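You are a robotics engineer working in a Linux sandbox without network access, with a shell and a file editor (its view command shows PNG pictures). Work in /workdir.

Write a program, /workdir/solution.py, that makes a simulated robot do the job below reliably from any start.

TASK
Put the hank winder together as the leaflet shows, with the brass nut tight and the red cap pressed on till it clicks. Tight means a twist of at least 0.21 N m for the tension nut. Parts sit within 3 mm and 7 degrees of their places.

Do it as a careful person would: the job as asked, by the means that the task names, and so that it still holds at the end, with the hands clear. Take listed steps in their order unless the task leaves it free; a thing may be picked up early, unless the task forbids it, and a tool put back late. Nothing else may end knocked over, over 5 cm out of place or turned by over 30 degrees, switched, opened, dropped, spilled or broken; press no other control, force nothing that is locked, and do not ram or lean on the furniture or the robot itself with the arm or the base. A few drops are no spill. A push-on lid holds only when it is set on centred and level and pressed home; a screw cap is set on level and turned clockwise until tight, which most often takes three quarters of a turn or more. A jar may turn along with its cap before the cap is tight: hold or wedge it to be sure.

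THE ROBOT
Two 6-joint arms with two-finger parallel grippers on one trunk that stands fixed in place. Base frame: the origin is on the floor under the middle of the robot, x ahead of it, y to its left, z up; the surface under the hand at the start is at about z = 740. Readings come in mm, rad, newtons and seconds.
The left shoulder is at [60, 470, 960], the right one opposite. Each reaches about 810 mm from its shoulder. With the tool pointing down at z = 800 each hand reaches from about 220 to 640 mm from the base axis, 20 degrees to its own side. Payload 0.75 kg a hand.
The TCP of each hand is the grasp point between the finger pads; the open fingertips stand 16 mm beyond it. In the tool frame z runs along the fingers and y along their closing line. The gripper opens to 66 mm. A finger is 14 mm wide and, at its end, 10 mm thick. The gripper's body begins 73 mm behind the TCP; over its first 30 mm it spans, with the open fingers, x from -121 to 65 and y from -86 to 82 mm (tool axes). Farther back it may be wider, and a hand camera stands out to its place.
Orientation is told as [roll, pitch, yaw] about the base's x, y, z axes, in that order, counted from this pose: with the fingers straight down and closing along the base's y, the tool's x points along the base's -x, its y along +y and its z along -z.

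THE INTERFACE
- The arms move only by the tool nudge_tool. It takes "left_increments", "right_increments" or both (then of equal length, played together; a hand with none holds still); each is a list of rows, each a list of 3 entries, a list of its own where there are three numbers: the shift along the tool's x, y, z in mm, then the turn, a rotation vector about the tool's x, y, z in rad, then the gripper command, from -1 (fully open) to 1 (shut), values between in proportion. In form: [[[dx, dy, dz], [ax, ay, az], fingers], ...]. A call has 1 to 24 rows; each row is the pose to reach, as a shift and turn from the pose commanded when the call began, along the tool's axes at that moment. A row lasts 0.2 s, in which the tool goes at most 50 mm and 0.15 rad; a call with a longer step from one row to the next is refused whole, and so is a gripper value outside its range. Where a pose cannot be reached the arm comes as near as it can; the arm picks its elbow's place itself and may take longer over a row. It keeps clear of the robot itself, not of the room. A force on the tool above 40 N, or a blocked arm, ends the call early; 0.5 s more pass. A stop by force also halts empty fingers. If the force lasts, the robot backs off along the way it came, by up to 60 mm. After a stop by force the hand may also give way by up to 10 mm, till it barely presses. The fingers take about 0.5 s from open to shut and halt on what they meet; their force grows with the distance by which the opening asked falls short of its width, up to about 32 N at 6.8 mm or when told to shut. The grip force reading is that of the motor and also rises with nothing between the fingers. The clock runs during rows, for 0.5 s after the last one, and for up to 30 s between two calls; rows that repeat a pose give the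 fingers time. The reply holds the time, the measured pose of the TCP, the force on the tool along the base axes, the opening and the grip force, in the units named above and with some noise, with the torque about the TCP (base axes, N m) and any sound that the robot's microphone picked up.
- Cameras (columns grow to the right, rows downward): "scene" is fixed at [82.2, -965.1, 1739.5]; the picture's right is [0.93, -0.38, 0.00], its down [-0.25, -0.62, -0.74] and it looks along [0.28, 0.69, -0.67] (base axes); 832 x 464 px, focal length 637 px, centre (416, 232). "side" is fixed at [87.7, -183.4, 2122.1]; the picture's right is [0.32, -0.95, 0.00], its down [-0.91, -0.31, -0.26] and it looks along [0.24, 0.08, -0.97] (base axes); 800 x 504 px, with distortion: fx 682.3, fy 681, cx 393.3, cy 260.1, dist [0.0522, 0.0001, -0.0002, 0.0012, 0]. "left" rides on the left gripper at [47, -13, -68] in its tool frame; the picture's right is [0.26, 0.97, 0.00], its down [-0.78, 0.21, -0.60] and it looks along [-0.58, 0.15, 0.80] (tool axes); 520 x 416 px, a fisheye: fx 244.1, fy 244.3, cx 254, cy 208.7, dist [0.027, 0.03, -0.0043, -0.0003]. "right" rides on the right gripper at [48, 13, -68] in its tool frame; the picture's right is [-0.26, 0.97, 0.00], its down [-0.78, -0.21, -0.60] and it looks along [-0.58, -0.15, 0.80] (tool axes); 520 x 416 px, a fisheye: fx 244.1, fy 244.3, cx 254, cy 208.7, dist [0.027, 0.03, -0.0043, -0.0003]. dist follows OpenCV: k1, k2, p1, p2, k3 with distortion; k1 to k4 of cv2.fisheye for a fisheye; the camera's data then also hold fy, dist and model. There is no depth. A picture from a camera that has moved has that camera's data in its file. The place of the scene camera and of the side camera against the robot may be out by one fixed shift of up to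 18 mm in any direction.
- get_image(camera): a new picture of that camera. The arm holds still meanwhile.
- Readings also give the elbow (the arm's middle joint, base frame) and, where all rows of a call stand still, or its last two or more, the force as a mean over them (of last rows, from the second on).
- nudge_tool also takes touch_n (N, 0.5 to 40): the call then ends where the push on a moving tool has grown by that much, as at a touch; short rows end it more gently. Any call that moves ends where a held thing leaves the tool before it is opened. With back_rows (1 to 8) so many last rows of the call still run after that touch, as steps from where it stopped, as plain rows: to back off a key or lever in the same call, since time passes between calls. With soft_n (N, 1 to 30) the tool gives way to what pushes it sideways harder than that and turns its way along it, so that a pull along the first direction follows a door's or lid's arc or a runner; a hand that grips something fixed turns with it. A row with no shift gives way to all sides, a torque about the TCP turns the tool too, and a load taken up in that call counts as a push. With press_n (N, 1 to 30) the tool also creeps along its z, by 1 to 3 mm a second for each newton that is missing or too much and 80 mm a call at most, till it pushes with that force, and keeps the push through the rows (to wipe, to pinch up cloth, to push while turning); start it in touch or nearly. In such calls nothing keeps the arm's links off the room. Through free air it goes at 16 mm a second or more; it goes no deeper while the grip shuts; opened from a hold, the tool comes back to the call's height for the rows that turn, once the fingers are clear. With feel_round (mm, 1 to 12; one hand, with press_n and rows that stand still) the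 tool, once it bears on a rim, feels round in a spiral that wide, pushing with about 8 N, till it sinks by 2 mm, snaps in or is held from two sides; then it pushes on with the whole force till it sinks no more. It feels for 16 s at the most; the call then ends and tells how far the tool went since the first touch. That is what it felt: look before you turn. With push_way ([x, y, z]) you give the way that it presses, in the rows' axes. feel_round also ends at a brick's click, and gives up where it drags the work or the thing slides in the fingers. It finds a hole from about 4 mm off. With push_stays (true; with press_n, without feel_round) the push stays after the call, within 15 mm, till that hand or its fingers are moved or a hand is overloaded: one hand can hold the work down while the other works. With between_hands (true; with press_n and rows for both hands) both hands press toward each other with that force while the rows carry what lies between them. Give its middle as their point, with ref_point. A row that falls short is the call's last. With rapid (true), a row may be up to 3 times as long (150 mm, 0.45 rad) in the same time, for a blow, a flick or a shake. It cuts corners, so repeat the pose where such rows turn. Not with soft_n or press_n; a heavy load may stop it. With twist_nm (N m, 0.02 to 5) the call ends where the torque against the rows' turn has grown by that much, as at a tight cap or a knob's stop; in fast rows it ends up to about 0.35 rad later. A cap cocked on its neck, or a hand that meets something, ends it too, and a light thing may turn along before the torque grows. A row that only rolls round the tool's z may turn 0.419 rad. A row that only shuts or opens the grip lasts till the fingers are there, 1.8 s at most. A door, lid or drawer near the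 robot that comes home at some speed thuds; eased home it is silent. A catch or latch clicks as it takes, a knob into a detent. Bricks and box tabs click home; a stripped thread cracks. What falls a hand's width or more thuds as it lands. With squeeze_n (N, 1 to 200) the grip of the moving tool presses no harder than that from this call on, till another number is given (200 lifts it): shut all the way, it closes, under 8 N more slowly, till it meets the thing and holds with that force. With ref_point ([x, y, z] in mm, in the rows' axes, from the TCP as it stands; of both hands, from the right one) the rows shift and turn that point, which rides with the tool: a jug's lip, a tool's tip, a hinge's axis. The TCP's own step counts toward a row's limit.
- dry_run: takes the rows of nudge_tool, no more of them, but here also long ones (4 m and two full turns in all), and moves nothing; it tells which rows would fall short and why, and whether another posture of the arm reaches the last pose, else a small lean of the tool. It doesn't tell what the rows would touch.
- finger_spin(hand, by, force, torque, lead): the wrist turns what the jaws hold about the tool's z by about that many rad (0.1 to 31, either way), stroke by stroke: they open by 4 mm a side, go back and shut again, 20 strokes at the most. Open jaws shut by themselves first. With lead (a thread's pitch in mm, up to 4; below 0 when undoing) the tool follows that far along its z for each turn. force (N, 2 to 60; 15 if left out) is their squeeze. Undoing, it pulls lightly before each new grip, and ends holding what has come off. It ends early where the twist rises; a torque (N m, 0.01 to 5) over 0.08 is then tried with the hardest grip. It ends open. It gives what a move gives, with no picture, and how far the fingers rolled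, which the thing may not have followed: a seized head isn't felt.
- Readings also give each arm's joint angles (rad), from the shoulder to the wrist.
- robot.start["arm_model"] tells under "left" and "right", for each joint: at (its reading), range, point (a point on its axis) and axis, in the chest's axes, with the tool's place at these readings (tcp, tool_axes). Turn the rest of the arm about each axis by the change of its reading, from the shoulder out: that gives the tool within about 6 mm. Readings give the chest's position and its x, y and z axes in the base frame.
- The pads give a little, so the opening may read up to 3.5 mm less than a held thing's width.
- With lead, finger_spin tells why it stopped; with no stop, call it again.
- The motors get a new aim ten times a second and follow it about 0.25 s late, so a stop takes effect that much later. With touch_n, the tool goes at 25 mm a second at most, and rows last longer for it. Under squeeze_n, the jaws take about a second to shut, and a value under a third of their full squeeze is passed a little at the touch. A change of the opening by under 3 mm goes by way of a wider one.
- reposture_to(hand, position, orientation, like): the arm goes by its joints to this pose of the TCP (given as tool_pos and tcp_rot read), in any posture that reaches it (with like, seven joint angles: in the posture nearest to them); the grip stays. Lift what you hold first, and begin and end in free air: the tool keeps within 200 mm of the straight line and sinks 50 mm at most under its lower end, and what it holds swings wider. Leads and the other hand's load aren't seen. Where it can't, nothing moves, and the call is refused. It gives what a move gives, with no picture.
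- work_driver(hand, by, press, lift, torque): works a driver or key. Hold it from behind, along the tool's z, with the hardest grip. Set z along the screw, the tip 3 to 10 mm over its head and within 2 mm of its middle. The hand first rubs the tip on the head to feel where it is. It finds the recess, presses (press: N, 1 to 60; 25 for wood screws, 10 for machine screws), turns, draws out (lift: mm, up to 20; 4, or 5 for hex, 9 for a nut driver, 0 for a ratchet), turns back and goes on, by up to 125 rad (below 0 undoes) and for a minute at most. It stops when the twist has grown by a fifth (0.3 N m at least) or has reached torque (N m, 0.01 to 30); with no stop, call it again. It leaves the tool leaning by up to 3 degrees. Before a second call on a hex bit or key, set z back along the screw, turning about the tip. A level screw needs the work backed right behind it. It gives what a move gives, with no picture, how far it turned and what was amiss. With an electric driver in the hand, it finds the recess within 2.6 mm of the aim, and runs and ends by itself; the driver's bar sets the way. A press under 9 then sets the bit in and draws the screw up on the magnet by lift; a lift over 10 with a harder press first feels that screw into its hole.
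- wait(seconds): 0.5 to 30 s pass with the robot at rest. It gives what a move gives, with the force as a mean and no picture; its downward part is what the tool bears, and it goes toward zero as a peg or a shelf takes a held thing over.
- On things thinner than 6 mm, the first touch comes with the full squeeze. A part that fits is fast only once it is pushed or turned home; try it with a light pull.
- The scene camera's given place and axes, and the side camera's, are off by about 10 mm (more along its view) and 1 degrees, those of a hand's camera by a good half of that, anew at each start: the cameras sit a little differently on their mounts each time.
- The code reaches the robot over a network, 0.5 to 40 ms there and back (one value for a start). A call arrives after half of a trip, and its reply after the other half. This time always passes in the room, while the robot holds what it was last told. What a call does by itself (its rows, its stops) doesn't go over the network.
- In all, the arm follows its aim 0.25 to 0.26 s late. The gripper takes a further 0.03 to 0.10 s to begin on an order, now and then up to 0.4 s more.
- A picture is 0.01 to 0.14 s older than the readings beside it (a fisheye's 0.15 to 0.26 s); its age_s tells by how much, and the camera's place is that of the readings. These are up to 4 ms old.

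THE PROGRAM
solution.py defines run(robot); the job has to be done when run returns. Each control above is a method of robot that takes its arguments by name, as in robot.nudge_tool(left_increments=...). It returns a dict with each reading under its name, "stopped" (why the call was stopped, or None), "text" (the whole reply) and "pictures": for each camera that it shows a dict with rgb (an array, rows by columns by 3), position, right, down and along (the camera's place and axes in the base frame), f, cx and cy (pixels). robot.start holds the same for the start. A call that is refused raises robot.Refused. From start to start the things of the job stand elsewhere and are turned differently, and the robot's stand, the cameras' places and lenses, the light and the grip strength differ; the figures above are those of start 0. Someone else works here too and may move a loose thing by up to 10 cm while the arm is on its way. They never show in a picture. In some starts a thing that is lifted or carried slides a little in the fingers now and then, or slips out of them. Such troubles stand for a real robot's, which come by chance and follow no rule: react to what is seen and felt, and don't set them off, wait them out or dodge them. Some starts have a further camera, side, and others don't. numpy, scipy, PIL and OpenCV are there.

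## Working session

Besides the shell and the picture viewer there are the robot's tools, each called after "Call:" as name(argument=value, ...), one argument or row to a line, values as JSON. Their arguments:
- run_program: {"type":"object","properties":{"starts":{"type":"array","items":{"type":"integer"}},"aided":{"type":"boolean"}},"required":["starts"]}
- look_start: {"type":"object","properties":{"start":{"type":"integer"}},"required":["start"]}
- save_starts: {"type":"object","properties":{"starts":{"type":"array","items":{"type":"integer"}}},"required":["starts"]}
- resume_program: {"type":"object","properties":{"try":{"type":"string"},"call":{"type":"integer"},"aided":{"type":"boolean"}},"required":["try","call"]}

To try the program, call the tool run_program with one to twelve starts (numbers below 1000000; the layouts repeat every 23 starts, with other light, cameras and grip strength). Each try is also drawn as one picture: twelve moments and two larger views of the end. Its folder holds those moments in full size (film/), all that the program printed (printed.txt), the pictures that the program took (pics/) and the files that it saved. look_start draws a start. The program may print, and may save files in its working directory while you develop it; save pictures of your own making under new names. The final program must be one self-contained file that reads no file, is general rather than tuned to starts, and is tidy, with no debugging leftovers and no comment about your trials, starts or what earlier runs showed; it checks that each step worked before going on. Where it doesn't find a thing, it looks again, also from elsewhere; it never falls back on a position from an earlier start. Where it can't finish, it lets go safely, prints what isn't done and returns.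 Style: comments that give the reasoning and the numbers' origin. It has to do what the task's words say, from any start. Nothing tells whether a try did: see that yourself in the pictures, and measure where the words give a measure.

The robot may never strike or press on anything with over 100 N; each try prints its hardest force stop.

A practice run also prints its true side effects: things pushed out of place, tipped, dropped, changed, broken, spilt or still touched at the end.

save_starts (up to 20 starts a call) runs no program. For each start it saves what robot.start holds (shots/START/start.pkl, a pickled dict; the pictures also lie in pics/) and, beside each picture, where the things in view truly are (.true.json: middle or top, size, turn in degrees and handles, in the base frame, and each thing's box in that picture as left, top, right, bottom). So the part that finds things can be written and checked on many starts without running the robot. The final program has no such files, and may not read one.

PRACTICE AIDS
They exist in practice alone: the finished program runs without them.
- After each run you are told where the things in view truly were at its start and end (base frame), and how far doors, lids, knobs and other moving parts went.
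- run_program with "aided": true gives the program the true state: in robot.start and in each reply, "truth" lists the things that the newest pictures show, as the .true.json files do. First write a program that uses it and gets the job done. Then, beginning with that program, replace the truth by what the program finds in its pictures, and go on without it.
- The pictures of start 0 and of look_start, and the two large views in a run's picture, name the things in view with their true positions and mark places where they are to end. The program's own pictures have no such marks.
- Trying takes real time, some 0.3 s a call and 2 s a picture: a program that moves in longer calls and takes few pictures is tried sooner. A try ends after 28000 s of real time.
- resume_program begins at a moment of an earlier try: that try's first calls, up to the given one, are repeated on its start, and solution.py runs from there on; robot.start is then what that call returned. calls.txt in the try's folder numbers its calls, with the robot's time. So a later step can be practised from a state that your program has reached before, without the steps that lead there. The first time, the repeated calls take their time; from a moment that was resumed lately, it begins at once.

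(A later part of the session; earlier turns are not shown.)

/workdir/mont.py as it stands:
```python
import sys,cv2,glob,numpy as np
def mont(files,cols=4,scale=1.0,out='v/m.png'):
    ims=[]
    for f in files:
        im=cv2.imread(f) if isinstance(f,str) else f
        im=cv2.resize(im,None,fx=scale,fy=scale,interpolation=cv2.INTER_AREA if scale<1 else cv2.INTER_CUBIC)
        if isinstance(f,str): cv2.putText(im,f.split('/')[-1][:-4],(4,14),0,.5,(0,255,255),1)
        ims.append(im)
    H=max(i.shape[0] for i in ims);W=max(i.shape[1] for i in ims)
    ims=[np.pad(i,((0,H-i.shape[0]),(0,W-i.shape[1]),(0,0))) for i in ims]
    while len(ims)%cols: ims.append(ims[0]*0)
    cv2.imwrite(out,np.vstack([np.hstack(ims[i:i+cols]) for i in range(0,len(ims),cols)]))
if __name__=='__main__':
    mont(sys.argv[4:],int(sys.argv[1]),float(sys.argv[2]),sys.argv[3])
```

Call:
run_program(
  starts=[5000,5001,5002,5003,5004,5005,5006,5007,5008,5009,5010,5011],
  aided=false,
)

```text
start 5000: the program ran to its end; ended at 1568 s after 958 calls; force stops 0; side effects: none; picture: runs/036_start5000/film.png
truly, at the start (base frame, mm): cork drag washer middle [314.0, 118.0, 751.0], turned 62.0 degrees; feed spool middle [422.0, 364.0, 769.0], turned 101.0 degrees; tension cone middle [694.0, 241.0, 748.0], turned 111.0 degrees; line guide middle [560.0, 70.0, 782.0], turned -90.0 degrees; arm bush middle [517.0, 125.0, 763.0], turned -161.0 degrees; winding arm middle [431.0, 186.0, 762.0], turned 95.0 degrees; hank peg middle [506.0, 380.0, 773.0], turned -113.0 degrees; hank peg middle [592.0, 112.0, 782.0], turned 6.0 degrees; tension nut middle [305.0, 203.0, 755.0], turned 97.0 degrees; spindle cap middle [586.0, 386.0, 751.0], turned 176.0 degrees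; winder parts board middle [470.0, 195.0, 752.0], turned -90.0 degrees; winder base middle [460.0, -165.0, 787.0], turned -90.0 degrees
truly, at the end (base frame, mm): cork drag washer middle [460.0, -50.0, 760.0], turned 116.0 degrees; feed spool middle [460.0, -50.0, 786.0], turned -81.0 degrees; tension cone middle [460.0, -49.0, 814.0], turned -100.0 degrees; line guide middle [460.0, -113.0, 787.0], turned -90.0 degrees; arm bush middle [459.0, -230.0, 768.0], turned 158.0 degrees; winding arm middle [460.0, -230.0, 790.0], turned 90.0 degrees; hank peg middle [460.0, -165.0, 816.0], turned -165.0 degrees; hank peg middle [460.0, -295.0, 816.0], turned 0.0 degrees; tension nut middle [460.0, -50.0, 831.0], turned -81.0 degrees; spindle cap middle [460.0, -230.0, 808.0], turned 25.0 degrees; yellow beaded hook middle [377.0, -458.0, 756.0], turned -82.0 degrees; yellow rig braid middle [390.0, -563.0, 750.0]; blue beaded hook middle [462.0, -476.0, 756.0], turned -96.0 degrees; yellow lead weight middle [396.0, -647.0, 757.0], turned -104.0 degrees; blue rig braid middle [470.0, -578.0, 750.0]; rig parts board middle [470.0, -575.0, 747.0], turned -90.0 degrees
The winder is put together.

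start 5001: the program ran to its end; ended at 1316 s after 828 calls; force stops 0; side effects: none; picture: runs/036_start5001/film.png
truly, at the start (base frame, mm): cork drag washer middle [368.0, 143.0, 755.0], turned -90.0 degrees; feed spool middle [554.0, 113.0, 768.0], turned 104.0 degrees; tension cone middle [504.0, 20.0, 757.0], turned -20.0 degrees; line guide middle [492.0, -92.0, 782.0], turned -91.0 degrees; arm bush middle [388.0, 65.0, 763.0], turned 154.0 degrees; winding arm middle [555.0, -139.0, 754.0], turned -83.0 degrees; hank peg middle [453.0, 42.0, 782.0], turned -35.0 degrees; hank peg middle [306.0, -32.0, 782.0], turned -142.0 degrees; tension nut middle [361.0, 7.0, 758.0], turned 141.0 degrees; spindle cap middle [565.0, 238.0, 749.0], turned -117.0 degrees; winder parts board middle [405.0, 35.0, 752.0], turned -91.0 degrees; winder base middle [410.0, -315.0, 787.0], turned -90.0 degrees; winder leaflet middle [730.0, -43.0, 873.0], turned -81.0 degrees
truly, at the end (base frame, mm): cork drag washer middle [409.0, -200.0, 760.0], turned -178.0 degrees; feed spool middle [410.0, -200.0, 786.0], turned 2.0 degrees; tension cone middle [409.0, -200.0, 814.0], turned -37.0 degrees; line guide middle [410.0, -263.0, 787.0], turned -90.0 degrees; arm bush middle [410.0, -380.0, 768.0], turned -66.0 degrees; winding arm middle [409.0, -380.0, 790.0], turned 91.0 degrees; hank peg middle [411.0, -446.0, 816.0], turned -104.0 degrees; hank peg middle [408.0, -315.0, 816.0], turned -164.0 degrees; tension nut middle [409.0, -200.0, 831.0], turned 84.0 degrees; spindle cap middle [410.0, -380.0, 808.0], turned 126.0 degrees; yellow beaded hook middle [327.0, -608.0, 756.0], turned -82.0 degrees; blue beaded hook middle [412.0,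 -626.0, 756.0], turned -96.0 degrees; winder base middle [410.0, -315.0, 787.0], turned -90.0 degrees; yellow rig braid middle [340.0, -713.0, 750.0]; red beaded hook middle [509.0, -612.0, 756.0], turned -76.0 degrees; blue rig braid middle [420.0, -728.0, 750.0]
The spool: it is not between the fingers.
The winder is put together.

start 5002: the program ran to its end; ended at 1215 s after 759 calls; force stops 0; side effects: none; picture: runs/036_start5002/film.png
truly, at the start (base frame, mm): cork drag washer middle [492.0, -115.0, 755.0], turned 152.0 degrees; feed spool middle [446.0, 137.0, 769.0], turned -131.0 degrees; tension cone middle [349.0, 93.0, 757.0], turned 103.0 degrees; line guide middle [560.0, -130.0, 782.0], turned -90.0 degrees; arm bush middle [339.0, 197.0, 754.0], turned -7.0 degrees; winding arm middle [483.0, -7.0, 765.0], turned -146.0 degrees; hank peg middle [552.0, -220.0, 773.0], turned 143.0 degrees; hank peg middle [616.0, 169.0, 773.0], turned 162.0 degrees; tension nut middle [319.0, -176.0, 751.0], turned -175.0 degrees; spindle cap middle [640.0, -153.0, 749.0], turned 53.0 degrees; winder base middle [460.0, -365.0, 787.0], turned -90.0 degrees; winder parts board middle [470.0, -5.0, 752.0], turned -90.0 degrees; yellow beaded hook middle [377.0, -658.0, 756.0], turned -82.0 degrees
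truly, at the end (base frame, mm): cork drag washer middle [461.0, -248.0, 760.0], turned -161.0 degrees; feed spool middle [462.0, -249.0, 786.0], turned 110.0 degrees; tension cone middle [462.0, -249.0, 814.0], turned 169.0 degrees; line guide middle [461.0, -312.0, 787.0], turned -90.0 degrees; arm bush middle [459.0, -429.0, 768.0], turned -70.0 degrees; winding arm middle [460.0, -429.0, 790.0], turned -91.0 degrees; hank peg middle [461.0, -364.0, 816.0], turned 90.0 degrees; hank peg middle [459.0, -493.0, 816.0], turned 97.0 degrees; tension nut middle [461.0, -248.0, 831.0], turned 147.0 degrees; spindle cap middle [460.0, -428.0, 808.0], turned -167.0 degrees; yellow beaded hook middle [377.0, -658.0, 756.0], turned -82.0 degrees; winder base middle [460.0, -363.0, 787.0], turned -90.0 degrees; blue beaded hook middle [462.0, -676.0, 756.0], turned -96.0 degrees; yellow rig braid middle [390.0, -763.0, 750.0]; red beaded hook middle [559.0, -662.0, 756.0], turned -76.0 degrees
The winder is put together.

start 5003: the program ran to its end; ended at 1286 s after 804 calls; force stops 0; side effects: none; picture: runs/036_start5003/film.png
truly, at the start (base frame, mm): cork drag washer middle [423.0, -17.0, 755.0], turned -105.0 degrees; feed spool middle [615.0, 254.0, 769.0], turned -25.0 degrees; tension cone middle [560.0, -121.0, 748.0], turned 15.0 degrees; line guide middle [585.0, -28.0, 782.0], turned -87.0 degrees; arm bush middle [585.0, 79.0, 763.0], turned -153.0 degrees; winding arm middle [303.0, -27.0, 748.0], turned -91.0 degrees; hank peg middle [387.0, 241.0, 782.0], turned -166.0 degrees; hank peg middle [497.0, -11.0, 782.0], turned -79.0 degrees; tension nut middle [415.0, 81.0, 758.0], turned 103.0 degrees; spindle cap middle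 [311.0, 227.0, 749.0], turned -61.0 degrees; winder parts board middle [490.0, 93.0, 752.0], turned -87.0 degrees; winder base middle [460.0, -265.0, 787.0], turned -90.0 degrees
truly, at the end (base frame, mm): cork drag washer middle [460.0, -150.0, 760.0], turned 111.0 degrees; feed spool middle [460.0, -150.0, 786.0], turned 73.0 degrees; tension cone middle [461.0, -150.0, 814.0], turned -122.0 degrees; line guide middle [460.0, -213.0, 787.0], turned -91.0 degrees; arm bush middle [460.0, -330.0, 768.0], turned 142.0 degrees; winding arm middle [460.0, -330.0, 790.0], turned -91.0 degrees; hank peg middle [461.0, -265.0, 816.0], turned 164.0 degrees; hank peg middle [458.0, -395.0, 816.0], turned -167.0 degrees; tension nut middle [460.0, -150.0, 831.0], turned 52.0 degrees; spindle cap middle [460.0, -330.0, 808.0], turned -121.0 degrees; yellow beaded hook middle [377.0, -558.0, 756.0], turned -82.0 degrees; blue beaded hook middle [463.0, -575.0, 756.0], turned -96.0 degrees; yellow rig braid middle [391.0, -663.0, 750.0]; winder base middle [460.0, -265.0, 787.0], turned -90.0 degrees; blue rig braid middle [471.0, -678.0, 750.0]; rig parts board middle [470.0, -675.0, 747.0], turned -90.0 degrees
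The winder is put together.

start 5004: the program ran to its end; ended at 1445 s after 761 calls; force stops 0; side effects: none; picture: runs/036_start5004/film.png
truly, at the start (base frame, mm): cork drag washer middle [471.0, 259.0, 755.0], turned -159.0 degrees; feed spool middle [583.0, 245.0, 769.0], turned 40.0 degrees; tension cone middle [367.0, 89.0, 757.0], turned -107.0 degrees; line guide middle [560.0, -30.0, 782.0], turned -90.0 degrees; arm bush middle [297.0, 188.0, 753.0], turned 90.0 degrees; winding arm middle [488.0, 88.0, 762.0], turned 72.0 degrees; hank peg middle [650.0, 172.0, 773.0], turned 176.0 degrees; hank peg middle [645.0, 121.0, 773.0], turned -131.0 degrees; tension nut middle [349.0, -40.0, 758.0], turned 91.0 degrees; spindle cap middle [367.0, 29.0, 758.0], turned 112.0 degrees; winder parts board middle [470.0, 95.0, 752.0], turned -90.0 degrees; winder base middle [460.0, -265.0, 787.0], turned -90.0 degrees
truly, at the end (base frame, mm): cork drag washer middle [459.0, -150.0, 760.0], turned 79.0 degrees; feed spool middle [459.0, -150.0, 786.0], turned -179.0 degrees; tension cone middle [459.0, -150.0, 814.0], turned 74.0 degrees; line guide middle [460.0, -213.0, 787.0], turned 90.0 degrees; arm bush middle [460.0, -331.0, 768.0], turned -119.0 degrees; winding arm middle [460.0, 0.0, 763.0], turned 66.0 degrees; hank peg middle [650.0, 172.0, 773.0], turned 176.0 degrees; hank peg middle [645.0, 121.0, 773.0], turned -131.0 degrees; tension nut middle [459.0, -150.0, 831.0], turned 42.0 degrees; spindle cap middle [367.0, 29.0, 758.0], turned 112.0 degrees; yellow beaded hook middle [377.0, -558.0, 756.0], turned -82.0 degrees; blue beaded hook middle [462.0, -576.0, 756.0], turned -96.0 degrees; yellow rig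 braid middle [390.0, -663.0, 750.0]; winder base middle [460.0, -265.0, 787.0], turned -90.0 degrees; blue rig braid middle [470.0, -678.0, 750.0]; rig parts board middle [470.0, -675.0, 747.0], turned -90.0 degrees
The spool: it is not between the fingers.
The winding arm: it is not between the fingers.
The winding arm: no way to take hold of it at [462.  -3. 763.].
The winding arm: no way to take hold of it at [461.  -4. 764.].
The winding arm: no way to take hold of it at [461.  -4. 764.].
The winding arm: no way to take hold of it at [461.  -4. 763.].
The winding arm: no way to take hold of it at [461.  -4. 764.].
The winding arm: no way to take hold of it at [461.  -4. 764.].
The winding arm: no way to take hold of it at [461.  -4. 764.].
The winding arm: no way to take hold of it at [461.  -4. 764.].
The winding arm: no way to take hold of it at [461.  -4. 764.].
The winding arm: no way to take hold of it at [461.  -4. 764.].
The winding arm: no way to take hold of it at [461.  -4. 764.].
Not done: the winding arm could not be put on. Not on the winder: winding arm, red cap, peg, peg.

start 5005: the program ran to its end; ended at 1631 s after 993 calls; force stops 0; side effects: none; picture: runs/036_start5005/film.png
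truly, at the start (base frame, mm): cork drag washer middle [470.0, 165.0, 755.0], turned -33.0 degrees; feed spool middle [338.0, 352.0, 769.0], turned -98.0 degrees; tension cone middle [607.0, 146.0, 757.0], turned -96.0 degrees; line guide middle [560.0, 70.0, 782.0], turned -90.0 degrees; arm bush middle [303.0, 241.0, 754.0], turned -131.0 degrees; winding arm middle [551.0, 313.0, 764.0], turned -20.0 degrees; hank peg middle [373.0, 234.0, 782.0], turned -60.0 degrees; hank peg middle [625.0, 214.0, 773.0], turned 25.0 degrees; tension nut middle [322.0, 3.0, 749.0], turned -32.0 degrees; spindle cap middle [291.0, 143.0, 749.0], turned -103.0 degrees; winder parts board middle [470.0, 195.0, 752.0], turned -90.0 degrees; winder base middle [460.0, -165.0, 787.0], turned -90.0 degrees
truly, at the end (base frame, mm): cork drag washer middle [459.0, -50.0, 760.0], turned -45.0 degrees; feed spool middle [459.0, -50.0, 786.0], turned 127.0 degrees; tension cone middle [459.0, -49.0, 814.0], turned -19.0 degrees; line guide middle [460.0, -113.0, 787.0], turned -90.0 degrees; arm bush middle [460.0, -231.0, 768.0], turned 165.0 degrees; winding arm middle [460.0, -230.0, 790.0], turned -90.0 degrees; hank peg middle [460.0, -296.0, 816.0], turned -73.0 degrees; hank peg middle [460.0, -165.0, 816.0], turned -14.0 degrees; tension nut middle [459.0, -50.0, 831.0], turned -59.0 degrees; spindle cap middle [460.0, -230.0, 808.0], turned 70.0 degrees; yellow beaded hook middle [377.0, -458.0, 756.0], turned -82.0 degrees; yellow rig braid middle [390.0, -563.0, 750.0]; blue beaded hook middle [462.0, -476.0, 756.0], turned -96.0 degrees; yellow lead weight middle [396.0, -647.0, 757.0], turned -104.0 degrees; blue rig braid middle [470.0, -578.0, 750.0]; rig parts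 board middle [470.0, -575.0, 747.0], turned -90.0 degrees
The cone: not where it was: cone.
The winder is put together.

start 5006: the program ran to its end; ended at 1247 s after 769 calls; force stops 0; side effects: none; picture: runs/036_start5006/film.png
truly, at the start (base frame, mm): cork drag washer middle [502.0, -153.0, 746.0], turned -49.0 degrees; feed spool middle [566.0, 204.0, 760.0], turned 40.0 degrees; tension cone middle [345.0, 198.0, 757.0], turned 98.0 degrees; line guide middle [483.0, -76.0, 782.0], turned -90.0 degrees; arm bush middle [341.0, -53.0, 763.0], turned 6.0 degrees; winding arm middle [432.0, 113.0, 761.0], turned 71.0 degrees; hank peg middle [338.0, 111.0, 782.0], turned -92.0 degrees; hank peg middle [285.0, -111.0, 782.0], turned -166.0 degrees; tension nut middle [619.0, -113.0, 749.0], turned 48.0 degrees; spindle cap middle [510.0, 50.0, 758.0], turned 169.0 degrees; winder parts board middle [392.0, 48.0, 752.0], turned -90.0 degrees; winder base middle [410.0, -315.0, 787.0], turned -90.0 degrees
truly, at the end (base frame, mm): cork drag washer middle [409.0, -200.0, 760.0], turned -90.0 degrees; feed spool middle [409.0, -201.0, 786.0], turned -134.0 degrees; tension cone middle [410.0, -200.0, 814.0], turned -112.0 degrees; line guide middle [409.0, -263.0, 787.0], turned -90.0 degrees; arm bush middle [409.0, -380.0, 768.0], turned -33.0 degrees; winding arm middle [409.0, -380.0, 790.0], turned 90.0 degrees; hank peg middle [410.0, -445.0, 816.0], turned -104.0 degrees; hank peg middle [409.0, -316.0, 816.0], turned 167.0 degrees; tension nut middle [409.0, -200.0, 831.0], turned 56.0 degrees; spindle cap middle [410.0, -380.0, 808.0], turned 113.0 degrees; yellow beaded hook middle [327.0, -608.0, 756.0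], turned -82.0 degrees; blue beaded hook middle [412.0, -626.0, 756.0], turned -96.0 degrees; winder base middle [410.0, -315.0, 787.0], turned -90.0 degrees; yellow rig braid middle [340.0, -713.0, 750.0]; red beaded hook middle [509.0, -612.0, 756.0], turned -76.0 degrees; blue rig braid middle [420.0, -728.0, 750.0]
The cone: it is not between the fingers.
The winder is put together.

start 5007: the program ran to its end; ended at 1317 s after 793 calls; force stops 0; side effects: none; picture: runs/036_start5007/film.png
truly, at the start (base frame, mm): cork drag washer middle [391.0, -135.0, 754.0], turned 39.0 degrees; feed spool middle [629.0, 194.0, 769.0], turned 134.0 degrees; tension cone middle [349.0, 205.0, 748.0], turned -85.0 degrees; line guide middle [616.0, -91.0, 782.0], turned -91.0 degrees; arm bush middle [399.0, 70.0, 763.0], turned -55.0 degrees; winding arm middle [575.0, -3.0, 757.0], turned -86.0 degrees; hank peg middle [402.0, 247.0, 773.0], turned 59.0 degrees; hank peg middle [342.0, 5.0, 773.0], turned -34.0 degrees; tension nut middle [651.0, -133.0, 758.0], turned -173.0 degrees; spindle cap middle [487.0, 201.0, 758.0], turned -59.0 degrees; winder parts board middle [529.0, 36.0, 752.0], turned -91.0 degrees; winder base middle [510.0, -315.0, 787.0], turned -90.0 degrees
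truly, at the end (base frame, mm): cork drag washer middle [509.0, -200.0, 760.0], turned -15.0 degrees; feed spool middle [510.0, -200.0, 786.0], turned 143.0 degrees; tension cone middle [510.0, -200.0, 814.0], turned 50.0 degrees; line guide middle [510.0, -262.0, 787.0], turned 90.0 degrees; arm bush middle [510.0, -380.0, 768.0], turned 46.0 degrees; winding arm middle [510.0, -380.0, 790.0], turned -90.0 degrees; hank peg middle [509.0, -315.0, 816.0], turned -45.0 degrees; hank peg middle [510.0, -445.0, 816.0], turned -75.0 degrees; tension nut middle [509.0, -200.0, 831.0], turned -130.0 degrees; spindle cap middle [510.0, -380.0, 808.0], turned -109.0 degrees; yellow beaded hook middle [427.0, -608.0, 756.0], turned -82.0 degrees; blue beaded hook middle [513.0, -625.0, 756.0], turned -96.0 degrees; winder base middle [510.0, -315.0, 787.0], turned -90.0 degrees; yellow rig braid middle [441.0, -713.0, 750.0]; blue rig braid middle [521.0, -728.0, 750.0]; rig parts board middle [520.0, -725.0, 747.0], turned -90.0 degrees
The cone: not where it was: cone.
The winder is put together.

start 5008: the program ran to its end; ended at 1351 s after 832 calls; force stops 0; side effects: none; picture: runs/036_start5008/film.png
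truly, at the start (base frame, mm): cork drag washer middle [517.0, -48.0, 746.0], turned -131.0 degrees; feed spool middle [530.0, 329.0, 766.0], turned -116.0 degrees; tension cone middle [474.0, 59.0, 757.0], turned 95.0 degrees; line guide middle [510.0, 20.0, 782.0], turned -90.0 degrees; arm bush middle [636.0, 252.0, 754.0], turned 146.0 degrees; winding arm middle [426.0, 275.0, 761.0], turned -98.0 degrees; hank peg middle [363.0, 266.0, 782.0], turned 4.0 degrees; hank peg middle [274.0, 159.0, 773.0], turned 55.0 degrees; tension nut middle [313.0, 306.0, 758.0], turned -163.0 degrees; spindle cap middle [379.0, 66.0, 758.0], turned -93.0 degrees; winder parts board middle [420.0, 145.0, 752.0], turned -90.0 degrees; winder base middle [410.0, -215.0, 787.0], turned -90.0 degrees; winder leaflet middle [742.0, -30.0, 873.0], turned -93.0 degrees
truly, at the end (base frame, mm): cork drag washer middle [410.0, -100.0, 760.0], turned -169.0 degrees; feed spool middle [410.0, -100.0, 786.0], turned -64.0 degrees; tension cone middle [410.0, -99.0, 814.0], turned 102.0 degrees; line guide middle [410.0, -162.0, 787.0], turned -90.0 degrees; arm bush middle [410.0, -279.0, 768.0], turned 69.0 degrees; winding arm middle [410.0, -279.0, 790.0], turned -90.0 degrees; hank peg middle [410.0, -214.0, 816.0], turned 6.0 degrees; hank peg middle [409.0, -344.0, 816.0], turned 21.0 degrees; tension nut middle [410.0, -100.0, 831.0], turned 135.0 degrees; spindle cap middle [410.0, -280.0, 808.0], turned -84.0 degrees; yellow beaded hook middle [327.0, -508.0, 756.0], turned -82.0 degrees; blue beaded hook middle [412.0, -526.0, 756.0], turned -96.0 degrees; yellow rig braid middle [340.0, -613.0, 750.0]; blue rig braid middle [420.0, -628.0, 750.0]; rig parts board middle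 [420.0, -625.0, 747.0], turned -90.0 degrees; red beaded hook middle [509.0, -512.0, 756.0], turned -76.0 degrees
The winder is put together.

start 5009: the program ran to its end; ended at 1348 s after 825 calls; force stops 0; side effects: none; picture: runs/036_start5009/film.png
truly, at the start (base frame, mm): cork drag washer middle [395.0, 67.0, 755.0], turned -71.0 degrees; feed spool middle [337.0, 204.0, 769.0], turned 116.0 degrees; tension cone middle [378.0, -49.0, 757.0], turned 25.0 degrees; line guide middle [560.0, -30.0, 782.0], turned -90.0 degrees; arm bush middle [502.0, 29.0, 763.0], turned 80.0 degrees; winding arm middle [374.0, 288.0, 748.0], turned 1.0 degrees; hank peg middle [497.0, 67.0, 782.0], turned -2.0 degrees; hank peg middle [617.0, 206.0, 773.0], turned -16.0 degrees; tension nut middle [492.0, 250.0, 758.0], turned 99.0 degrees; spindle cap middle [602.0, 144.0, 758.0], turned 68.0 degrees; winder base middle [460.0, -265.0, 787.0], turned -90.0 degrees; winder parts board middle [470.0, 95.0, 752.0], turned -90.0 degrees
truly, at the end (base frame, mm): cork drag washer middle [460.0, -150.0, 760.0], turned -94.0 degrees; feed spool middle [459.0, -150.0, 786.0], turned -145.0 degrees; tension cone middle [459.0, -150.0, 814.0], turned 36.0 degrees; line guide middle [460.0, -213.0, 787.0], turned -91.0 degrees; arm bush middle [460.0, -330.0, 768.0], turned 2.0 degrees; winding arm middle [460.0, -330.0, 790.0], turned -91.0 degrees; hank peg middle [461.0, -265.0, 816.0], turned -40.0 degrees; hank peg middle [458.0, -395.0, 816.0], turned -96.0 degrees; tension nut middle [460.0, -150.0, 831.0], turned 37.0 degrees; spindle cap middle [460.0, -330.0, 808.0], turned -65.0 degrees; yellow beaded hook middle [377.0, -558.0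, 756.0], turned -82.0 degrees; blue beaded hook middle [463.0, -575.0, 756.0], turned -96.0 degrees; yellow rig braid middle [391.0, -663.0, 750.0]; winder base middle [460.0, -265.0, 787.0], turned -90.0 degrees; blue rig braid middle [471.0, -678.0, 750.0]; rig parts board middle [470.0, -675.0, 747.0], turned -90.0 degrees
The nut: not where it was: nut.
The winder is put together.

start 5010: the program ran to its end; ended at 1240 s after 765 calls; force stops 0; side effects: none; picture: runs/036_start5010/film.png
truly, at the start (base frame, mm): cork drag washer middle [520.0, -17.0, 752.0], turned -112.0 degrees; feed spool middle [640.0, 296.0, 760.0], turned 12.0 degrees; tension cone middle [373.0, 89.0, 757.0], turned -53.0 degrees; line guide middle [495.0, 37.0, 782.0], turned -88.0 degrees; arm bush middle [289.0, 3.0, 763.0], turned 130.0 degrees; winding arm middle [387.0, 236.0, 765.0], turned 90.0 degrees; hank peg middle [276.0, 337.0, 773.0], turned -162.0 degrees; hank peg middle [594.0, 202.0, 773.0], turned -15.0 degrees; tension nut middle [608.0, 78.0, 749.0], turned 84.0 degrees; spindle cap middle [336.0, -68.0, 749.0], turned -178.0 degrees; winder parts board middle [400.0, 159.0, 752.0], turned -88.0 degrees; winder base middle [410.0, -215.0, 787.0], turned -90.0 degrees
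truly, at the end (base frame, mm): cork drag washer middle [410.0, -100.0, 760.0], turned 175.0 degrees; feed spool middle [410.0, -100.0, 786.0], turned -43.0 degrees; tension cone middle [411.0, -100.0, 814.0], turned 75.0 degrees; line guide middle [410.0, -163.0, 787.0], turned -90.0 degrees; arm bush middle [409.0, -280.0, 768.0], turned 94.0 degrees; winding arm middle [410.0, -280.0, 790.0], turned -90.0 degrees; hank peg middle [409.0, -215.0, 816.0], turned -10.0 degrees; hank peg middle [410.0, -345.0, 816.0], turned 13.0 degrees; tension nut middle [410.0, -100.0, 831.0], turned 7.0 degrees; spindle cap middle [410.0, -280.0, 808.0], turned 153.0 degrees; yellow beaded hook middle [327.0, -508.0, 756.0], turned -82.0 degrees; blue beaded hook middle [412.0, -526.0, 756.0], turned -96.0 degrees; yellow rig braid middle [340.0, -613.0, 750.0]; blue rig braid middle [420.0, -628.0, 750.0]; rig parts board middle [420.0, -625.0, 747.0], turned -90.0 degrees; red beaded hook middle [509.0, -512.0, 756.0], turned -76.0 degrees
The winder is put together.

start 5011: the program ran to its end; ended at 1506 s after 942 calls; force stops 0; side effects: none; picture: runs/036_start5011/film.png
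truly, at the start (base frame, mm): cork drag washer middle [306.0, 146.0, 746.0], turned -57.0 degrees; feed spool middle [410.0, 281.0, 766.0], turned 170.0 degrees; tension cone middle [544.0, 21.0, 757.0], turned -136.0 degrees; line guide middle [560.0, -30.0, 782.0], turned -90.0 degrees; arm bush middle [426.0, 187.0, 763.0], turned -94.0 degrees; winding arm middle [624.0, 255.0, 756.0], turned -170.0 degrees; hank peg middle [462.0, 80.0, 782.0], turned 81.0 degrees; hank peg middle [639.0, 185.0, 773.0], turned -71.0 degrees; tension nut middle [311.0, 246.0, 749.0], turned 40.0 degrees; spindle cap middle [608.0, 47.0, 758.0], turned 30.0 degrees; winder parts board middle [470.0, 95.0, 752.0], turned -90.0 degrees; winder base middle [460.0, -265.0, 787.0], turned -90.0 degrees; winder leaflet middle [759.0, -97.0, 873.0], turned -89.0 degrees
truly, at the end (base frame, mm): cork drag washer middle [459.0, -149.0, 760.0], turned -81.0 degrees; feed spool middle [459.0, -150.0, 786.0], turned -104.0 degrees; tension cone middle [459.0, -150.0, 814.0], turned -17.0 degrees; line guide middle [460.0, -213.0, 787.0], turned -90.0 degrees; arm bush middle [460.0, -330.0, 768.0], turned -159.0 degrees; winding arm middle [460.0, -330.0, 790.0], turned 91.0 degrees; hank peg middle [462.0, -395.0, 816.0], turned 76.0 degrees; hank peg middle [458.0, -265.0, 816.0], turned -134.0 degrees; tension nut middle [460.0, -150.0, 831.0], turned -14.0 degrees; spindle cap middle [460.0, -330.0, 808.0], turned -62.0 degrees; yellow beaded hook middle [377.0, -558.0, 756.0], turned -82.0 degrees; blue beaded hook middle [463.0, -575.0, 756.0], turned -96.0 degrees; yellow rig braid middle [391.0, -663.0, 750.0]; winder base middle [460.0, -265.0, 787.0], turned -90.0 degrees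; blue rig braid middle [471.0, -678.0, 750.0]; rig parts board middle [470.0, -675.0, 747.0], turned -90.0 degrees
The winder is put together.
```

```bash
cd /workdir && ls runs/036_start5004 && ls runs/036_start5004/pics | grep png | tail -60 | tr '\n' ' ' && cat t60.py && cat t30.py
```

```text
calls.txt
film
film.png
pics
printed.txt
solution.py
351_right.png 362_right.png 384_right.png 389_right.png 392_right.png 405_right.png 419_right.png 424_right.png 428_right.png 515_right.png 518_right.png 534_right.png 546_right.png 549_right.png 563_right.png 591_right.png 596_right.png 602_left.png 605_left.png 622_left.png 632_left.png 639_right.png 649_right.png 670_right.png 675_right.png 681_left.png 695_right.png 698_right.png 701_right.png 704_right.png 707_right.png 712_left.png 716_right.png 719_right.png 723_left.png 727_right.png 730_right.png 734_left.png 739_right.png 742_right.png 746_left.png 750_right.png 753_right.png 757_left.png 761_right.png 765_right.png 769_left.png 773_right.png 776_right.png 780_left.png 784_right.png 787_right.png 792_left.png 796_right.png 799_right.png 803_left.png 807_right.png 810_right.png 814_left.png 818_right.png from off import *
import json,glob,os
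mounts=None
def plain(run):
    global mounts
    if mounts is None:
        L=pickle.load(open('runs/031_start1049/log.pkl','rb'))[0]; mounts={d['side']:d['read_mount'] for d in L}
    cal=Calibration(); hs={s:FakeHand(s,cal) for s in SHOULDER}; V=[]
    for f in [f for f in sorted(glob.glob(f'runs/{run}/pics/*.json')) if not f.split('/')[-1].startswith('000') and 'true' not in f][:19]:
        d=json.load(open(f)); h=hs[f[:-5].split('_')[-1]]; d['rgb']=cv2.imread(f[:-4]+'png')[...,::-1].copy()
        h.q=inverse(h.side,frame(np.asarray(d['right']),d['along'],d['position'])@inv(mounts[h.side])); h.width=66
        v=View(h,d); v.balance(); V.append(v)
    return V,cal
def dbg(run):
    LOG=pickle.load(open(f'runs/{run}/log.pkl','rb'))[0][:19]; cal=Calibration(); hs={s:FakeHand(s,cal) for s in SHOULDER}; V=[]
    for d in LOG:
        v=View.__new__(View); v.__dict__.update(d); v.raw=d['raw'] if 'raw' in d else cv2.imdecode(d['png'],1); v.hand=hs[d['side']]; v.edges={}; v.shaded=False; v.locate(); V.append(v)
    return V,cal
def cnt(v,p):
    P=v.edges[p][0][:,:2] if p in v.edges else np.zeros((0,2))
    return np.array([(s*P>p.half-1).sum(0) for s in(1,-1)]).ravel()
if __name__=='__main__':
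  for run in sys.argv[2:]:
    run=run.split('/')[-1]; s=int(run.split('start')[1])%23
    try: V,cal=dbg(run) if os.path.exists(f'runs/{run}/log.pkl') else plain(run)
    except Exception as e: print(run,'skip',repr(e)[:50]); continue
    k=next(i for i,v in enumerate(V) if v.hand.side=='left')
    a,b=V[0],V[k]
    cal.guess(BASE,a); cal.add(a,45,(BASE,)); o=f'{run[4:]} L{s} k{k} base {cnt(a,BASE)}'
    b.locate(); cal.guess(BOARD,b); g=cal.state[30:32].copy(); cal.add(b,45,(BOARD,)); o+=f' board {cnt(b,BOARD)}'+('' if b.locks(BOARD).all() and a.fixes(BASE) else ' !!!!')
    for v in(a,b): cal.add(v,45); cal.refine(v); o+=f' {cnt(v,BOARD).sum()}/{cnt(v,BASE).sum()}'
    g=cal.state[30:].copy(); n=0
    if int(sys.argv[1]):
        for v in V[k+1:]: v.locate(); cal.add(v,45); cal.refine(v); n+=not v.edges
    t=next(t for t in truth(s) if t['name']=='winder parts board')
    print(o,'first',(g[:2]-t['centre'][:2]).round(),'end',(cal.state[30:32]-t['centre'][:2]).round(),'rel',(cal.state[30:32]-cal.state[33:35]).round(),'unlocked',n,flush=True)
from off import *
import sys,time
def scene(run,n):
    V,cal,hs=load(run); EX=pickle.load(open(f'runs/{run}/log.pkl','rb'))[2]
    cal.state=V[n].state
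    job=Assembler.__new__(Assembler); job.calibration=cal; job.room=room=Room(cal); room.leaflet,room.near_edge,room.left_edge=EX['room']
    job.hands=[hs['right'],hs['left']]; job.right,job.left=job.hands
    for h in job.hands: h.q=np.array([0,-.47,2.1,0,1.5,0])
    room.map_fixtures()
    for p,(T,f) in zip(room.parts,V[n].parts): p.pose,p.fitted=T,f
    job.nut_tight=room.parts[3].fitted
    return job,V
def show(m,shape):
    if m is None: return 'None'
    return '%s cost %.1f lean %.0f hold %s tool %s z %s'%(m.hand.side,m.cost,np.degrees(m.grasp.lean),apply(m.grasp.tool,BITE).round(),place_of(m.tool).round(),axis_of(m.tool).round(2))+(' -> %s tilt %.0f'%(place_of(m.seat.pose).round(),np.degrees(angle(axis_of(m.seat.pose),Z))) if m.seat else '')
if __name__=='__main__':
    job,V=scene(sys.argv[1],int(sys.argv[2])); p=job.room.parts[int(sys.argv[3])]
    print(p.pose, 'leaflet',job.room.leaflet, 'board',job.room.board)
    pl=job.planner(p); t=time.time(); picks=pl.picks(p.pose,pl.grasps); print(len(picks),'picks')
    for m in picks[:12]: print(' ',show(m,p.shape))
    print(show(pl.plan(),p.shape),time.time()-t)
    print(pl.free_spots(()))
```

View /workdir/runs/036_start5004/film.png

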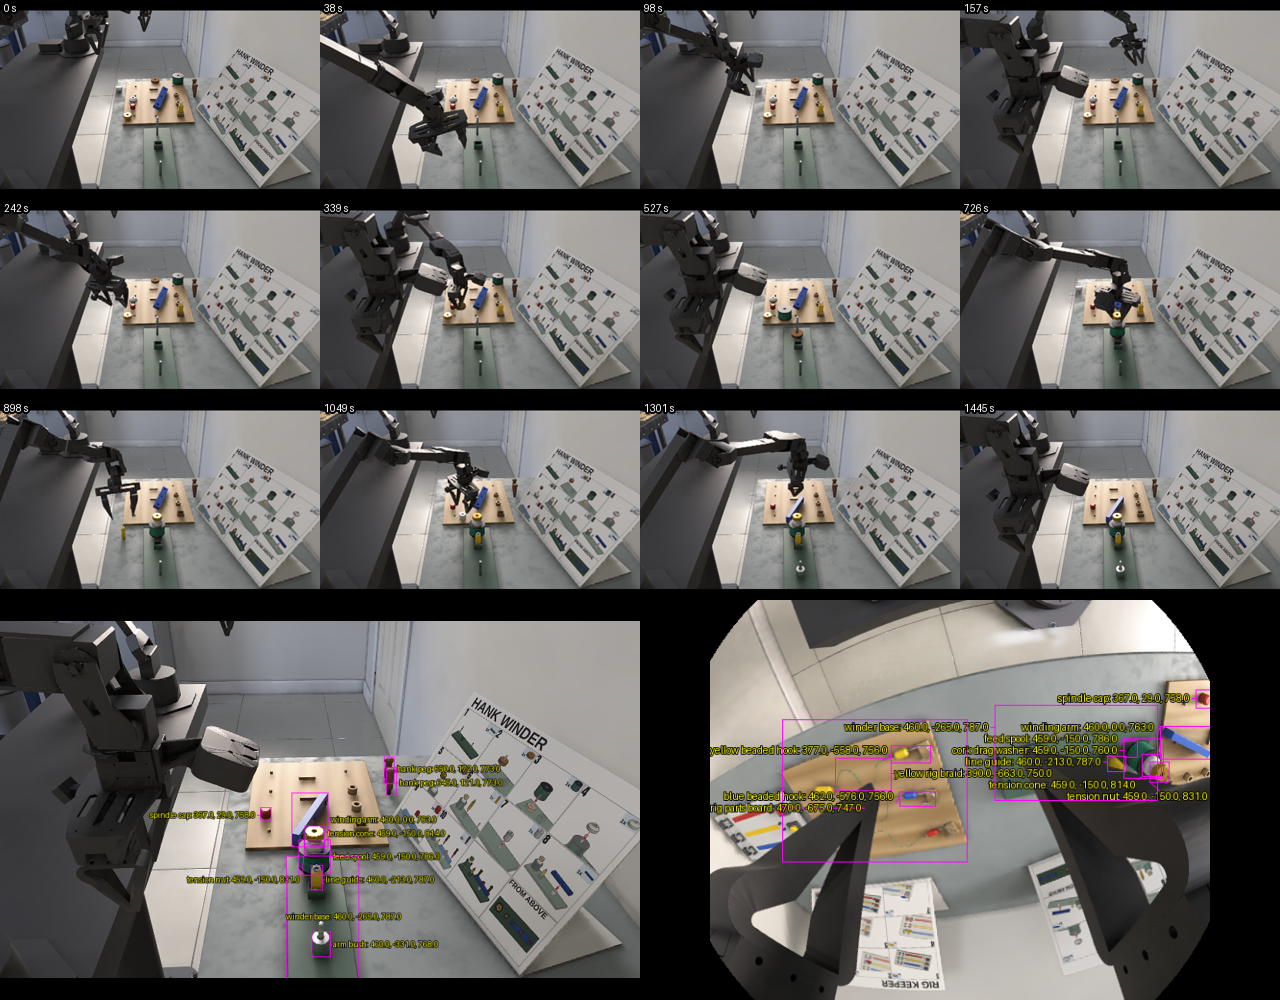

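```bash
cd /workdir && P=runs/036_start5004/pics && python mont.py 3 1.0 v/m.png $P/670_right.png $P/675_right.png $P/695_right.png $P/698_right.png $P/701_right.png $P/704_right.png && sed -n 140,330p src/c_parts.py; cat off.py
```

```text
def spaced(length, gap=4.0):
    count = max(1, round(length / gap))
    return (np.arange(count) + 0.5) / count


WASHER = Shape("cork washer", 12, [CORK], True).turned((BORE, 0), (21, 0), (21, 12), (BORE, 12))
SPOOL = Shape("spool", 40, [YARN, BLACK], True).turned((BORE, 0), (27.8, 0), (27.8, 3), (27.2, 3), (27.2, 37),
                                                       (27.8, 37), (27.8, 40), (BORE, 40), band=3)
CONE = Shape("cone", 16, [PALE], False).turned((BORE, 0), (18, 0), (18, 9), (10, 16), (BORE, 16))
NUT = Shape("nut", 19, [BRASS], False).turned((BORE, 0), (7.6, 0), (7.6, 6), (15.8, 6), (15.8, 18.7), (BORE, 18.7))
GUIDE = Shape("line guide", 52, [BRASS], False).boxed(18, 12, 52).ringed(59, 6)
BUSH = Shape("bush", 28, [PALE], True, mirror=True).turned((BORE, 0), (13, 0), (13, 28), (BORE, 28))
# The winding arm shows its three holes only until the cap and the pegs are on; then it is a plain bar.
ARM, BAR = (Shape("winding arm", 16, [BLUE], True).boxed(160, 28, 16) for _ in range(2))
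CAP = Shape("red cap", 19, [RED], False).turned((BORE, 0), (10.8, 0), (10.8, 15.3), (7.7, 18.8), (0, 18.8))
PEG = Shape("peg", 67, [BROWN], False).turned((0, 0), (4.6, 0), (4.6, 14.3), (7.8, 14.3), (7.8, 55), (10.3, 57.6),
                                              (10.3, 63.5), (6, 67), (0, 67))
PIN_LENGTH = 14.0
PEG_HOLE = 65.0  # from the arm's middle hole
for hole_x in (-PEG_HOLE, 0, PEG_HOLE):
    ARM.add_hole(hole_x * X, -Z).add_hole(hole_x * X + ARM.height * Z, Z)


def spins(shape):
    """The turns about its axis that leave a part as it was."""
    return about(Z, np.arange(0, 360, 10 if shape.round else 180) * DEG)


def slid(shape, T):
    """The pose T and, for the winding arm, others along its length, since any stretch of it looks like another."""
    return T @ at(np.outer(np.arange(-6, 7) * PEG_HOLE / 5 if shape is ARM else [0], X))


def flipped(shape, T):
    return T @ at(shape.height * Z) @ about(Y, np.pi)


def aligned(shape, T, like):
    """The pose T, turned as the part's symmetry allows to be nearest to another."""
    if shape.reversible and dot(axis_of(T), axis_of(like)) < 0:
        T = flipped(shape, T)
    if shape.round:
        return frame(like[:3, 0], axis_of(T), place_of(T))
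    return T if dot(T[:3, 0], like[:3, 0]) > 0 else T @ about(Z, np.pi)


# ------------------------------------------------------------------------------------------------ fitting a part

class Trace:
    """The edges that a shape would show in one picture, for each of many poses, and what the picture has there."""

    STEP = 0.75  # px between the samples across an edge

    def __init__(self, shape, poses, view, reach):
        """reach: how far to search to either side of an edge, in mm."""
        edges = shape.edges
        eyes = apply(inv(poses), view.eye[None])[:, 0]
        # A face seen within 3 degrees of edge-on is one line, not two.
        least = 0.05 * norm(eyes - shape.middle)[:, None] * (edges[:, 15] != SMOOTH)
        first, second = (eyes @ edges[:, k:k + 3].T - dot(edges[:, :3], edges[:, k:k + 3]) > least for k in (6, 9))
        outline = (first != second) | first & (edges[:, 15] == SEAM)
        owner, index = np.nonzero(outline | first & (edges[:, 15] != SMOOTH))
        shown = shape.unhidden(edges[index, :3], eyes[owner])
        owner, index = owner[shown], index[shown]
        vectors = rotate(poses[owner], edges[index, :15].reshape(-1, 5, 3))
        point, tangent, face_a, face_b, out = np.moveaxis(vectors, 1, 0)
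        point = point + place_of(poses)[owner]
        sight = unit(view.eye - point)
        normal = np.cross(sight, tangent)
        length = norm(normal)  # an edge seen end-on counts for little
        normal = unit(normal) * np.sign(dot(normal, out))[:, None]
        uv = view.project(point)
        across = view.project(point + normal) - uv
        scale = norm(across) + 1e-6
        count = int(np.clip(reach * np.median(scale) / self.STEP, 1, 16)) + 4 if len(uv) else 5
        step = self.STEP * max(1.0, reach * np.median(scale) / self.STEP / 16) if len(uv) else 1
        across *= (step / scale)[:, None]
        rgb = view.rgb(uv[:, None] + across[:, None] * np.arange(-count, count + 1)[:, None])
        colours = colour_of(rgb)

        # An edge is a step in colour with the part's paint behind it; a hole's rim is a step into the dark.
        change = (colours[:, 2:] - colours[:, :-2])[:, 2:-2] * np.float32([1.5, 1.2, 1])
        strength = norm(change)
        hole, outline = (edges[index, 15] == HOLE)[:, None], outline[owner, index][:, None]
        strength = np.where(hole, strength * (change[..., 2] < 0), strength)
        which = edges[index, 16:].astype(int)
        paint = shape.likeness(colours, which, view.shaded)
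        painted = (first[owner, index] & shape.shows_paint(sight, face_a)
                   | second[owner, index] & shape.shows_paint(sight, face_b)
                   | (edges[index, 15] == SMOOTH) & (not shape.mirror))[:, None]
        behind = np.where(outline | hole, paint[:, :-6], np.maximum(paint[:, :-6], paint[:, 6:]))
        support = strength / (strength + 0.08) * np.where(painted, behind, 0.7)
        # Where the paint goes on outside, it is no outline; but a grey may well lie in front of another grey.
        vivid = np.array([paint.vivid for paint in shape.paints])[which]
        spill = paint * np.where(vivid, 0.8, 0.4 * (paint > SHADE))
        support *= np.where(outline & (painted | vivid), 1 - spill[:, 6:], 1)
        offsets = np.arange(3 - count, count - 2)
        best = (support * np.exp(-0.5 * (offsets / (count - 3.0)) ** 2)).argmax(1)
        rows = np.arange(len(uv))
        self.support = support[rows, best]
        # Its place is taken from the plain values: in logarithms a blurred edge seems to lie toward its dark side.
        best, fraction = peak(norm(rgb[:, 2:] - rgb[:, :-2]), best + 2)
        self.miss = (best - 2 + fraction + offsets[0]) * step / scale  # mm along the normal
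        self.owner, self.scale, self.weight = owner, scale, length * view.shows(point)
        self.firm = (outline | hole)[:, 0] & (painted[:, 0] | view.shaded)  # sure to show, as a crease is not
        middles = apply(poses, shape.middle[None])[:, 0]
        self.slopes = np.hstack([normal, np.cross(point - middles[owner], normal)])


def paint_score(shape, poses, view):
    """For each pose, how many of the visible face points have the part's colour, less those that do not."""
    faces = shape.faces[::max(1, len(shape.faces) // 150)]
    points, normals = apply(poses, faces[:, :3]), rotate(poses, faces[:, 3:6])
    sight = unit(view.eye - points)
    weight = np.maximum(dot(sight, normals), 0) * view.shows(points) * shape.shows_paint(sight, normals)
    weight *= shape.unhidden(np.broadcast_to(faces[:, :3], points.shape), apply(inv(poses), view.eye[None]))
    paint = shape.likeness(view.colour(view.project(points)), faces[:, 6], view.shaded)
    score = (weight * (paint - 0.7)).sum(1) * len(shape.faces) / len(faces)
    if len(shape.ring):
        uv = view.project(apply(poses, shape.ring))
        score += 2 * (view.clear(uv) * paleness(view.colour(uv))).sum(1)
    return score


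class Fit:
    """The best of many guessed poses, each moved until the shape's edges lie on those in the pictures.

    give: how far the guesses may be off, as (shift along x, y, z, turn about x, y, z) in the given axes.
    """

    def __init__(self, shape, views, guesses, reaches=(7, 5, 3, 2, 1.2), give=(20, 20, 20, 0.6, 0.6, 0.6),
                 axes=np.eye(4)):
        axes = np.kron(np.eye(2), axes[:3, :3])
        stiffness = axes @ np.diag(np.array(give) ** -2.0) @ axes.T
        poses, moved = guesses, np.zeros((len(guesses), 6))
        for reach in (*reaches, None):
            traces = [Trace(shape, poses, view, reach or 1.0) for view in views]
            owner, miss, support, weight, firm, slopes, scale = (
                np.concatenate([getattr(trace, name) for trace in traces])
                for name in ("owner", "miss", "support", "weight", "firm", "slopes", "scale"))
            belongs = (owner == np.arange(len(poses))[:, None]).astype(np.float32)
            tolerance = np.hypot(0.3 * (reach or 1.0), 0.6 / scale)
            trust = weight * support ** 2 * np.where(firm, 1, 0.4)
            step, left = np.zeros((len(poses), 6)), miss
            for _ in range(3 if reach else 0):
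                weighted = slopes * (trust / (tolerance ** 2 + left ** 2))[:, None]
                normal = (belongs @ (weighted[:, :, None] * slopes[:, None]).reshape(-1, 36)).reshape(-1, 6, 6)
                pull = belongs @ (weighted * miss[:, None]) - moved @ stiffness
                step = np.linalg.solve(normal + stiffness + np.diag([0.01] * 3 + [10] * 3), pull[..., None])[..., 0]
                left = miss - dot(slopes, step[owner])
            middles = apply(poses, shape.middle[None])[:, 0]
            poses, moved = at(middles + step[:, :3]) @ pose(step[:, 3:]) @ at(-middles) @ poses, moved + step
            hit = support * np.exp(-0.25 * (left / tolerance) ** 2)
            scores = belongs @ (weight * np.where(firm, hit - 0.25, 0.6 * (hit - 0.15)))
            scores += 0.4 * sum(paint_score(shape, poses, view) for view in views)
            if reach:
                keep = np.argsort(-scores)[:max(3, len(poses) // 2)]
                poses, moved = poses[keep], moved[keep]
        best = scores.argmax()
        self.pose, self.score = poses[best], scores[best]
        mine = weight * firm * (owner == best)
        self.edges = mine.sum()  # how much of it was in view
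        self.quality = (mine * hit).sum() / (self.edges + 1)  # about 0.6 for a true fit, under 0.25 for a false one
        self.good = self.quality > 0.28 and self.score > 0


def directions(count):
    """Unit vectors spread evenly over the sphere, from straight up to straight down."""
    z = np.linspace(1, -1, count)
    return about(Z, 2.4 * np.arange(count))[:, :3, 0] * np.sqrt(1 - z ** 2)[:, None] + np.outer(z, Z)


def resting_poses(shape, spot):
    """Guesses at how a part may lie with its middle over spot, which is on the surface under it."""
    if shape.round:
        axes = directions(70)[:40 if shape.reversible else None]
        poses = frame(np.array([0.6, 0.8, 0.01]), axes, 0 * Z)
    else:
        sides = [about(X, 0), about(X, 90 * DEG)]
        sides += [about(Y, 15 * DEG), about(Y, -15 * DEG)] if shape is ARM else [about(Y, 90 * DEG)]
        turns = about(Z, np.arange(0, 180 if shape is ARM else 360, 12) * DEG)
        poses = np.concatenate([turns @ side for side in sides])
    poses = poses @ at(-shape.middle)
    return at(spot - np.outer(apply(poses, shape.edges[:, :3])[..., 2].min(1), Z)) @ poses
import pickle,sys
import lib
from lib import *
from mont import mont
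from crop import crop
from calv import grid as drawgrid
np.set_printoptions(precision=2,suppress=True,linewidth=170)
class FakeHand:
    def __init__(s,side,cal): s.load=None; s.side=side; s.calibration=cal; s.casts=[]; s.slots=slice(0,15) if side=='left' else slice(15,30)
    tool_at=Hand.tool_at; joints_for=Hand.joints_for
def load(run):
    LOG,state=pickle.load(open(f'runs/{run}/log.pkl','rb'))[:2]; cal=Calibration(); cal.state=state; hs={s:FakeHand(s,cal) for s in SHOULDER}; V=[]
    for d in LOG:
        v=View.__new__(View); v.__dict__.update(d); v.raw=d['raw'] if 'raw' in d else cv2.imdecode(d['png'],1); v.hand=hs[d['side']]; v.edges={}; v.shaded=bool(d.get('load')); v.locate(); V.append(v)
    return V,cal,hs
def plane(v,T,u,w,ur,wr,k,gamma=.6,step=10):
    U,W=np.meshgrid(np.arange(*ur,1/k),np.arange(wr[1],wr[0],-1/k)); P=apply(T,(U[...,None]*u+W[...,None]*w).reshape(-1,3)).reshape(U.shape+(3,))
    im=sample(v.raw,v.project(P))[...,::-1]; im=(255*(im/255.)**gamma).astype(np.uint8)
    return drawgrid(im,ur[0],-wr[1],k,step,ysign=-1)
from tab import truth
def gauge(cal,s):
    th={t['name']:t for t in truth(s)}; b=th['winder parts board']
    return BOARD.pose(cal.state)@inv(pose((b['yaw']+90)*DEG*Z,(*b['centre'][:2],0)))
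def loadold(s):
    fn=f'v/old{s}.pkl'
    import os
    if not os.path.exists(fn):
        log,pics=pickle.load(open(f'runs/006_start{s}/log.pkl','rb')); cal=Calibration(); hs={k:FakeHand(k,cal) for k in SHOULDER}; W=[]; found=False
        for p in [p for p in pics if p['cam']=='right']+[p for p in pics if p['cam']=='left']:
            h=hs[p['cam']]; h.q=inverse(h.side,read_pose(p['state'],h.side)); h.width=p['state'][h.side+'_width']; v=View(h,p); v.balance(); W.append(v)
            if not found: found=cal.find_plates(v)
            if found and h.width>60: cal.add(v,True)
        os.makedirs(f'runs/old_start{s}',exist_ok=True)
        pickle.dump(([dict({k:getattr(v,k) for k in('q','width','raw','focal','centre','dist','read_mount','white')},side=v.hand.side,tag='') for v in W if v.width>60],cal.state),open(f'runs/old_start{s}/log.pkl','wb')); open(fn,'w')
    return load(f'old_start{s}')
NAMES={'cork drag washer':WASHER,'feed spool':SPOOL,'tension cone':CONE,'line guide':GUIDE,'arm bush':BUSH,'winding arm':ARM,'hank peg':PEG,'tension nut':NUT,'spindle cap':CAP}
def overlay(v,shape,T,size=200,r=None,text=''):
    c=apply(T,shape.middle); uv=v.project(c); r=244/norm(v.eye-c)*(r or max(shape.radius,shape.height/2)*1.35+8); im=crop(v.raw[...,::-1].copy(),*uv,r,size)
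    e=shape.edges; eye=apply(inv(T),v.eye); a,b=(dot(eye-e[:,:3],e[:,k:k+3])>.05*norm(eye-shape.middle)*(e[:,15]>0) for k in(6,9)); m=((a!=b)|a&(e[:,15]>0))&shape.unhidden(e[:,:3],eye)
    W=apply(T,e[m,:3]); U=v.project(W)
    for u,ok in zip((U-uv)*size/(2*r)+size/2-.5,v.shows(W)): cv2.circle(im,(int(u[0]*16),int(u[1]*16)),12,(255,0,255) if ok else (0,128,0),-1,cv2.LINE_AA,4)
    cv2.putText(im,text,(2,12),0,.42,(0,255,255)); return im
def best_views(V,c,n=3):
    W=sorted([v for v in V if v.clear(v.project(c+15*np.vstack([np.eye(3),-np.eye(3)]))).all()],key=lambda v:norm(v.eye-c)); out=[]
    for v in W:
        if len(out)<n and all(angle(v.eye-c,w.eye-c)>.3 for w in out): out.append(v)
    return out
def getrun(s): return load(f'008_start{s}') if s in(0,22) else loadold(s)
import glob as _g
def getrun(s):
    r=[f.split('/')[1] for f in sorted(_g.glob(f'runs/*_start{s}/log.pkl')) if not f.startswith(('runs/old','runs/00') ) or f.startswith(('runs/008','runs/009'))]
    for run in r[::-1]:
        try:
            o=load(run)
            if len(o[0])>=15: return o
        except Exception: pass
    return loadold(s)
def loadat(run):
    """views located with the state that followed them"""
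    V,cal,hs=load(run); S=[v.state for v in V[1:]]+[cal.state]
    for v,s in zip(V,S): v.after=s; v.locate(s)
    return V,cal,hs
SH={s.name:s for s in NAMES.values()}
def inhand(v):
    name,gt,T0=v.load; shape=SH[name]
    G=np.array([at(BITE+sh)@about(Y,t*DEG)@at(-BITE)@inv(gt) for sh in [(0,0,0)]+[(x,0,z) for x in(-4,4) for z in(-4,4)] for t in(0,-12,12,-28,28)])
    return shape,Fit(shape,[v],v.tool@G,(4,3,2,1.2,.8),(6,.5,6,.015,.3,.015),v.tool)
```

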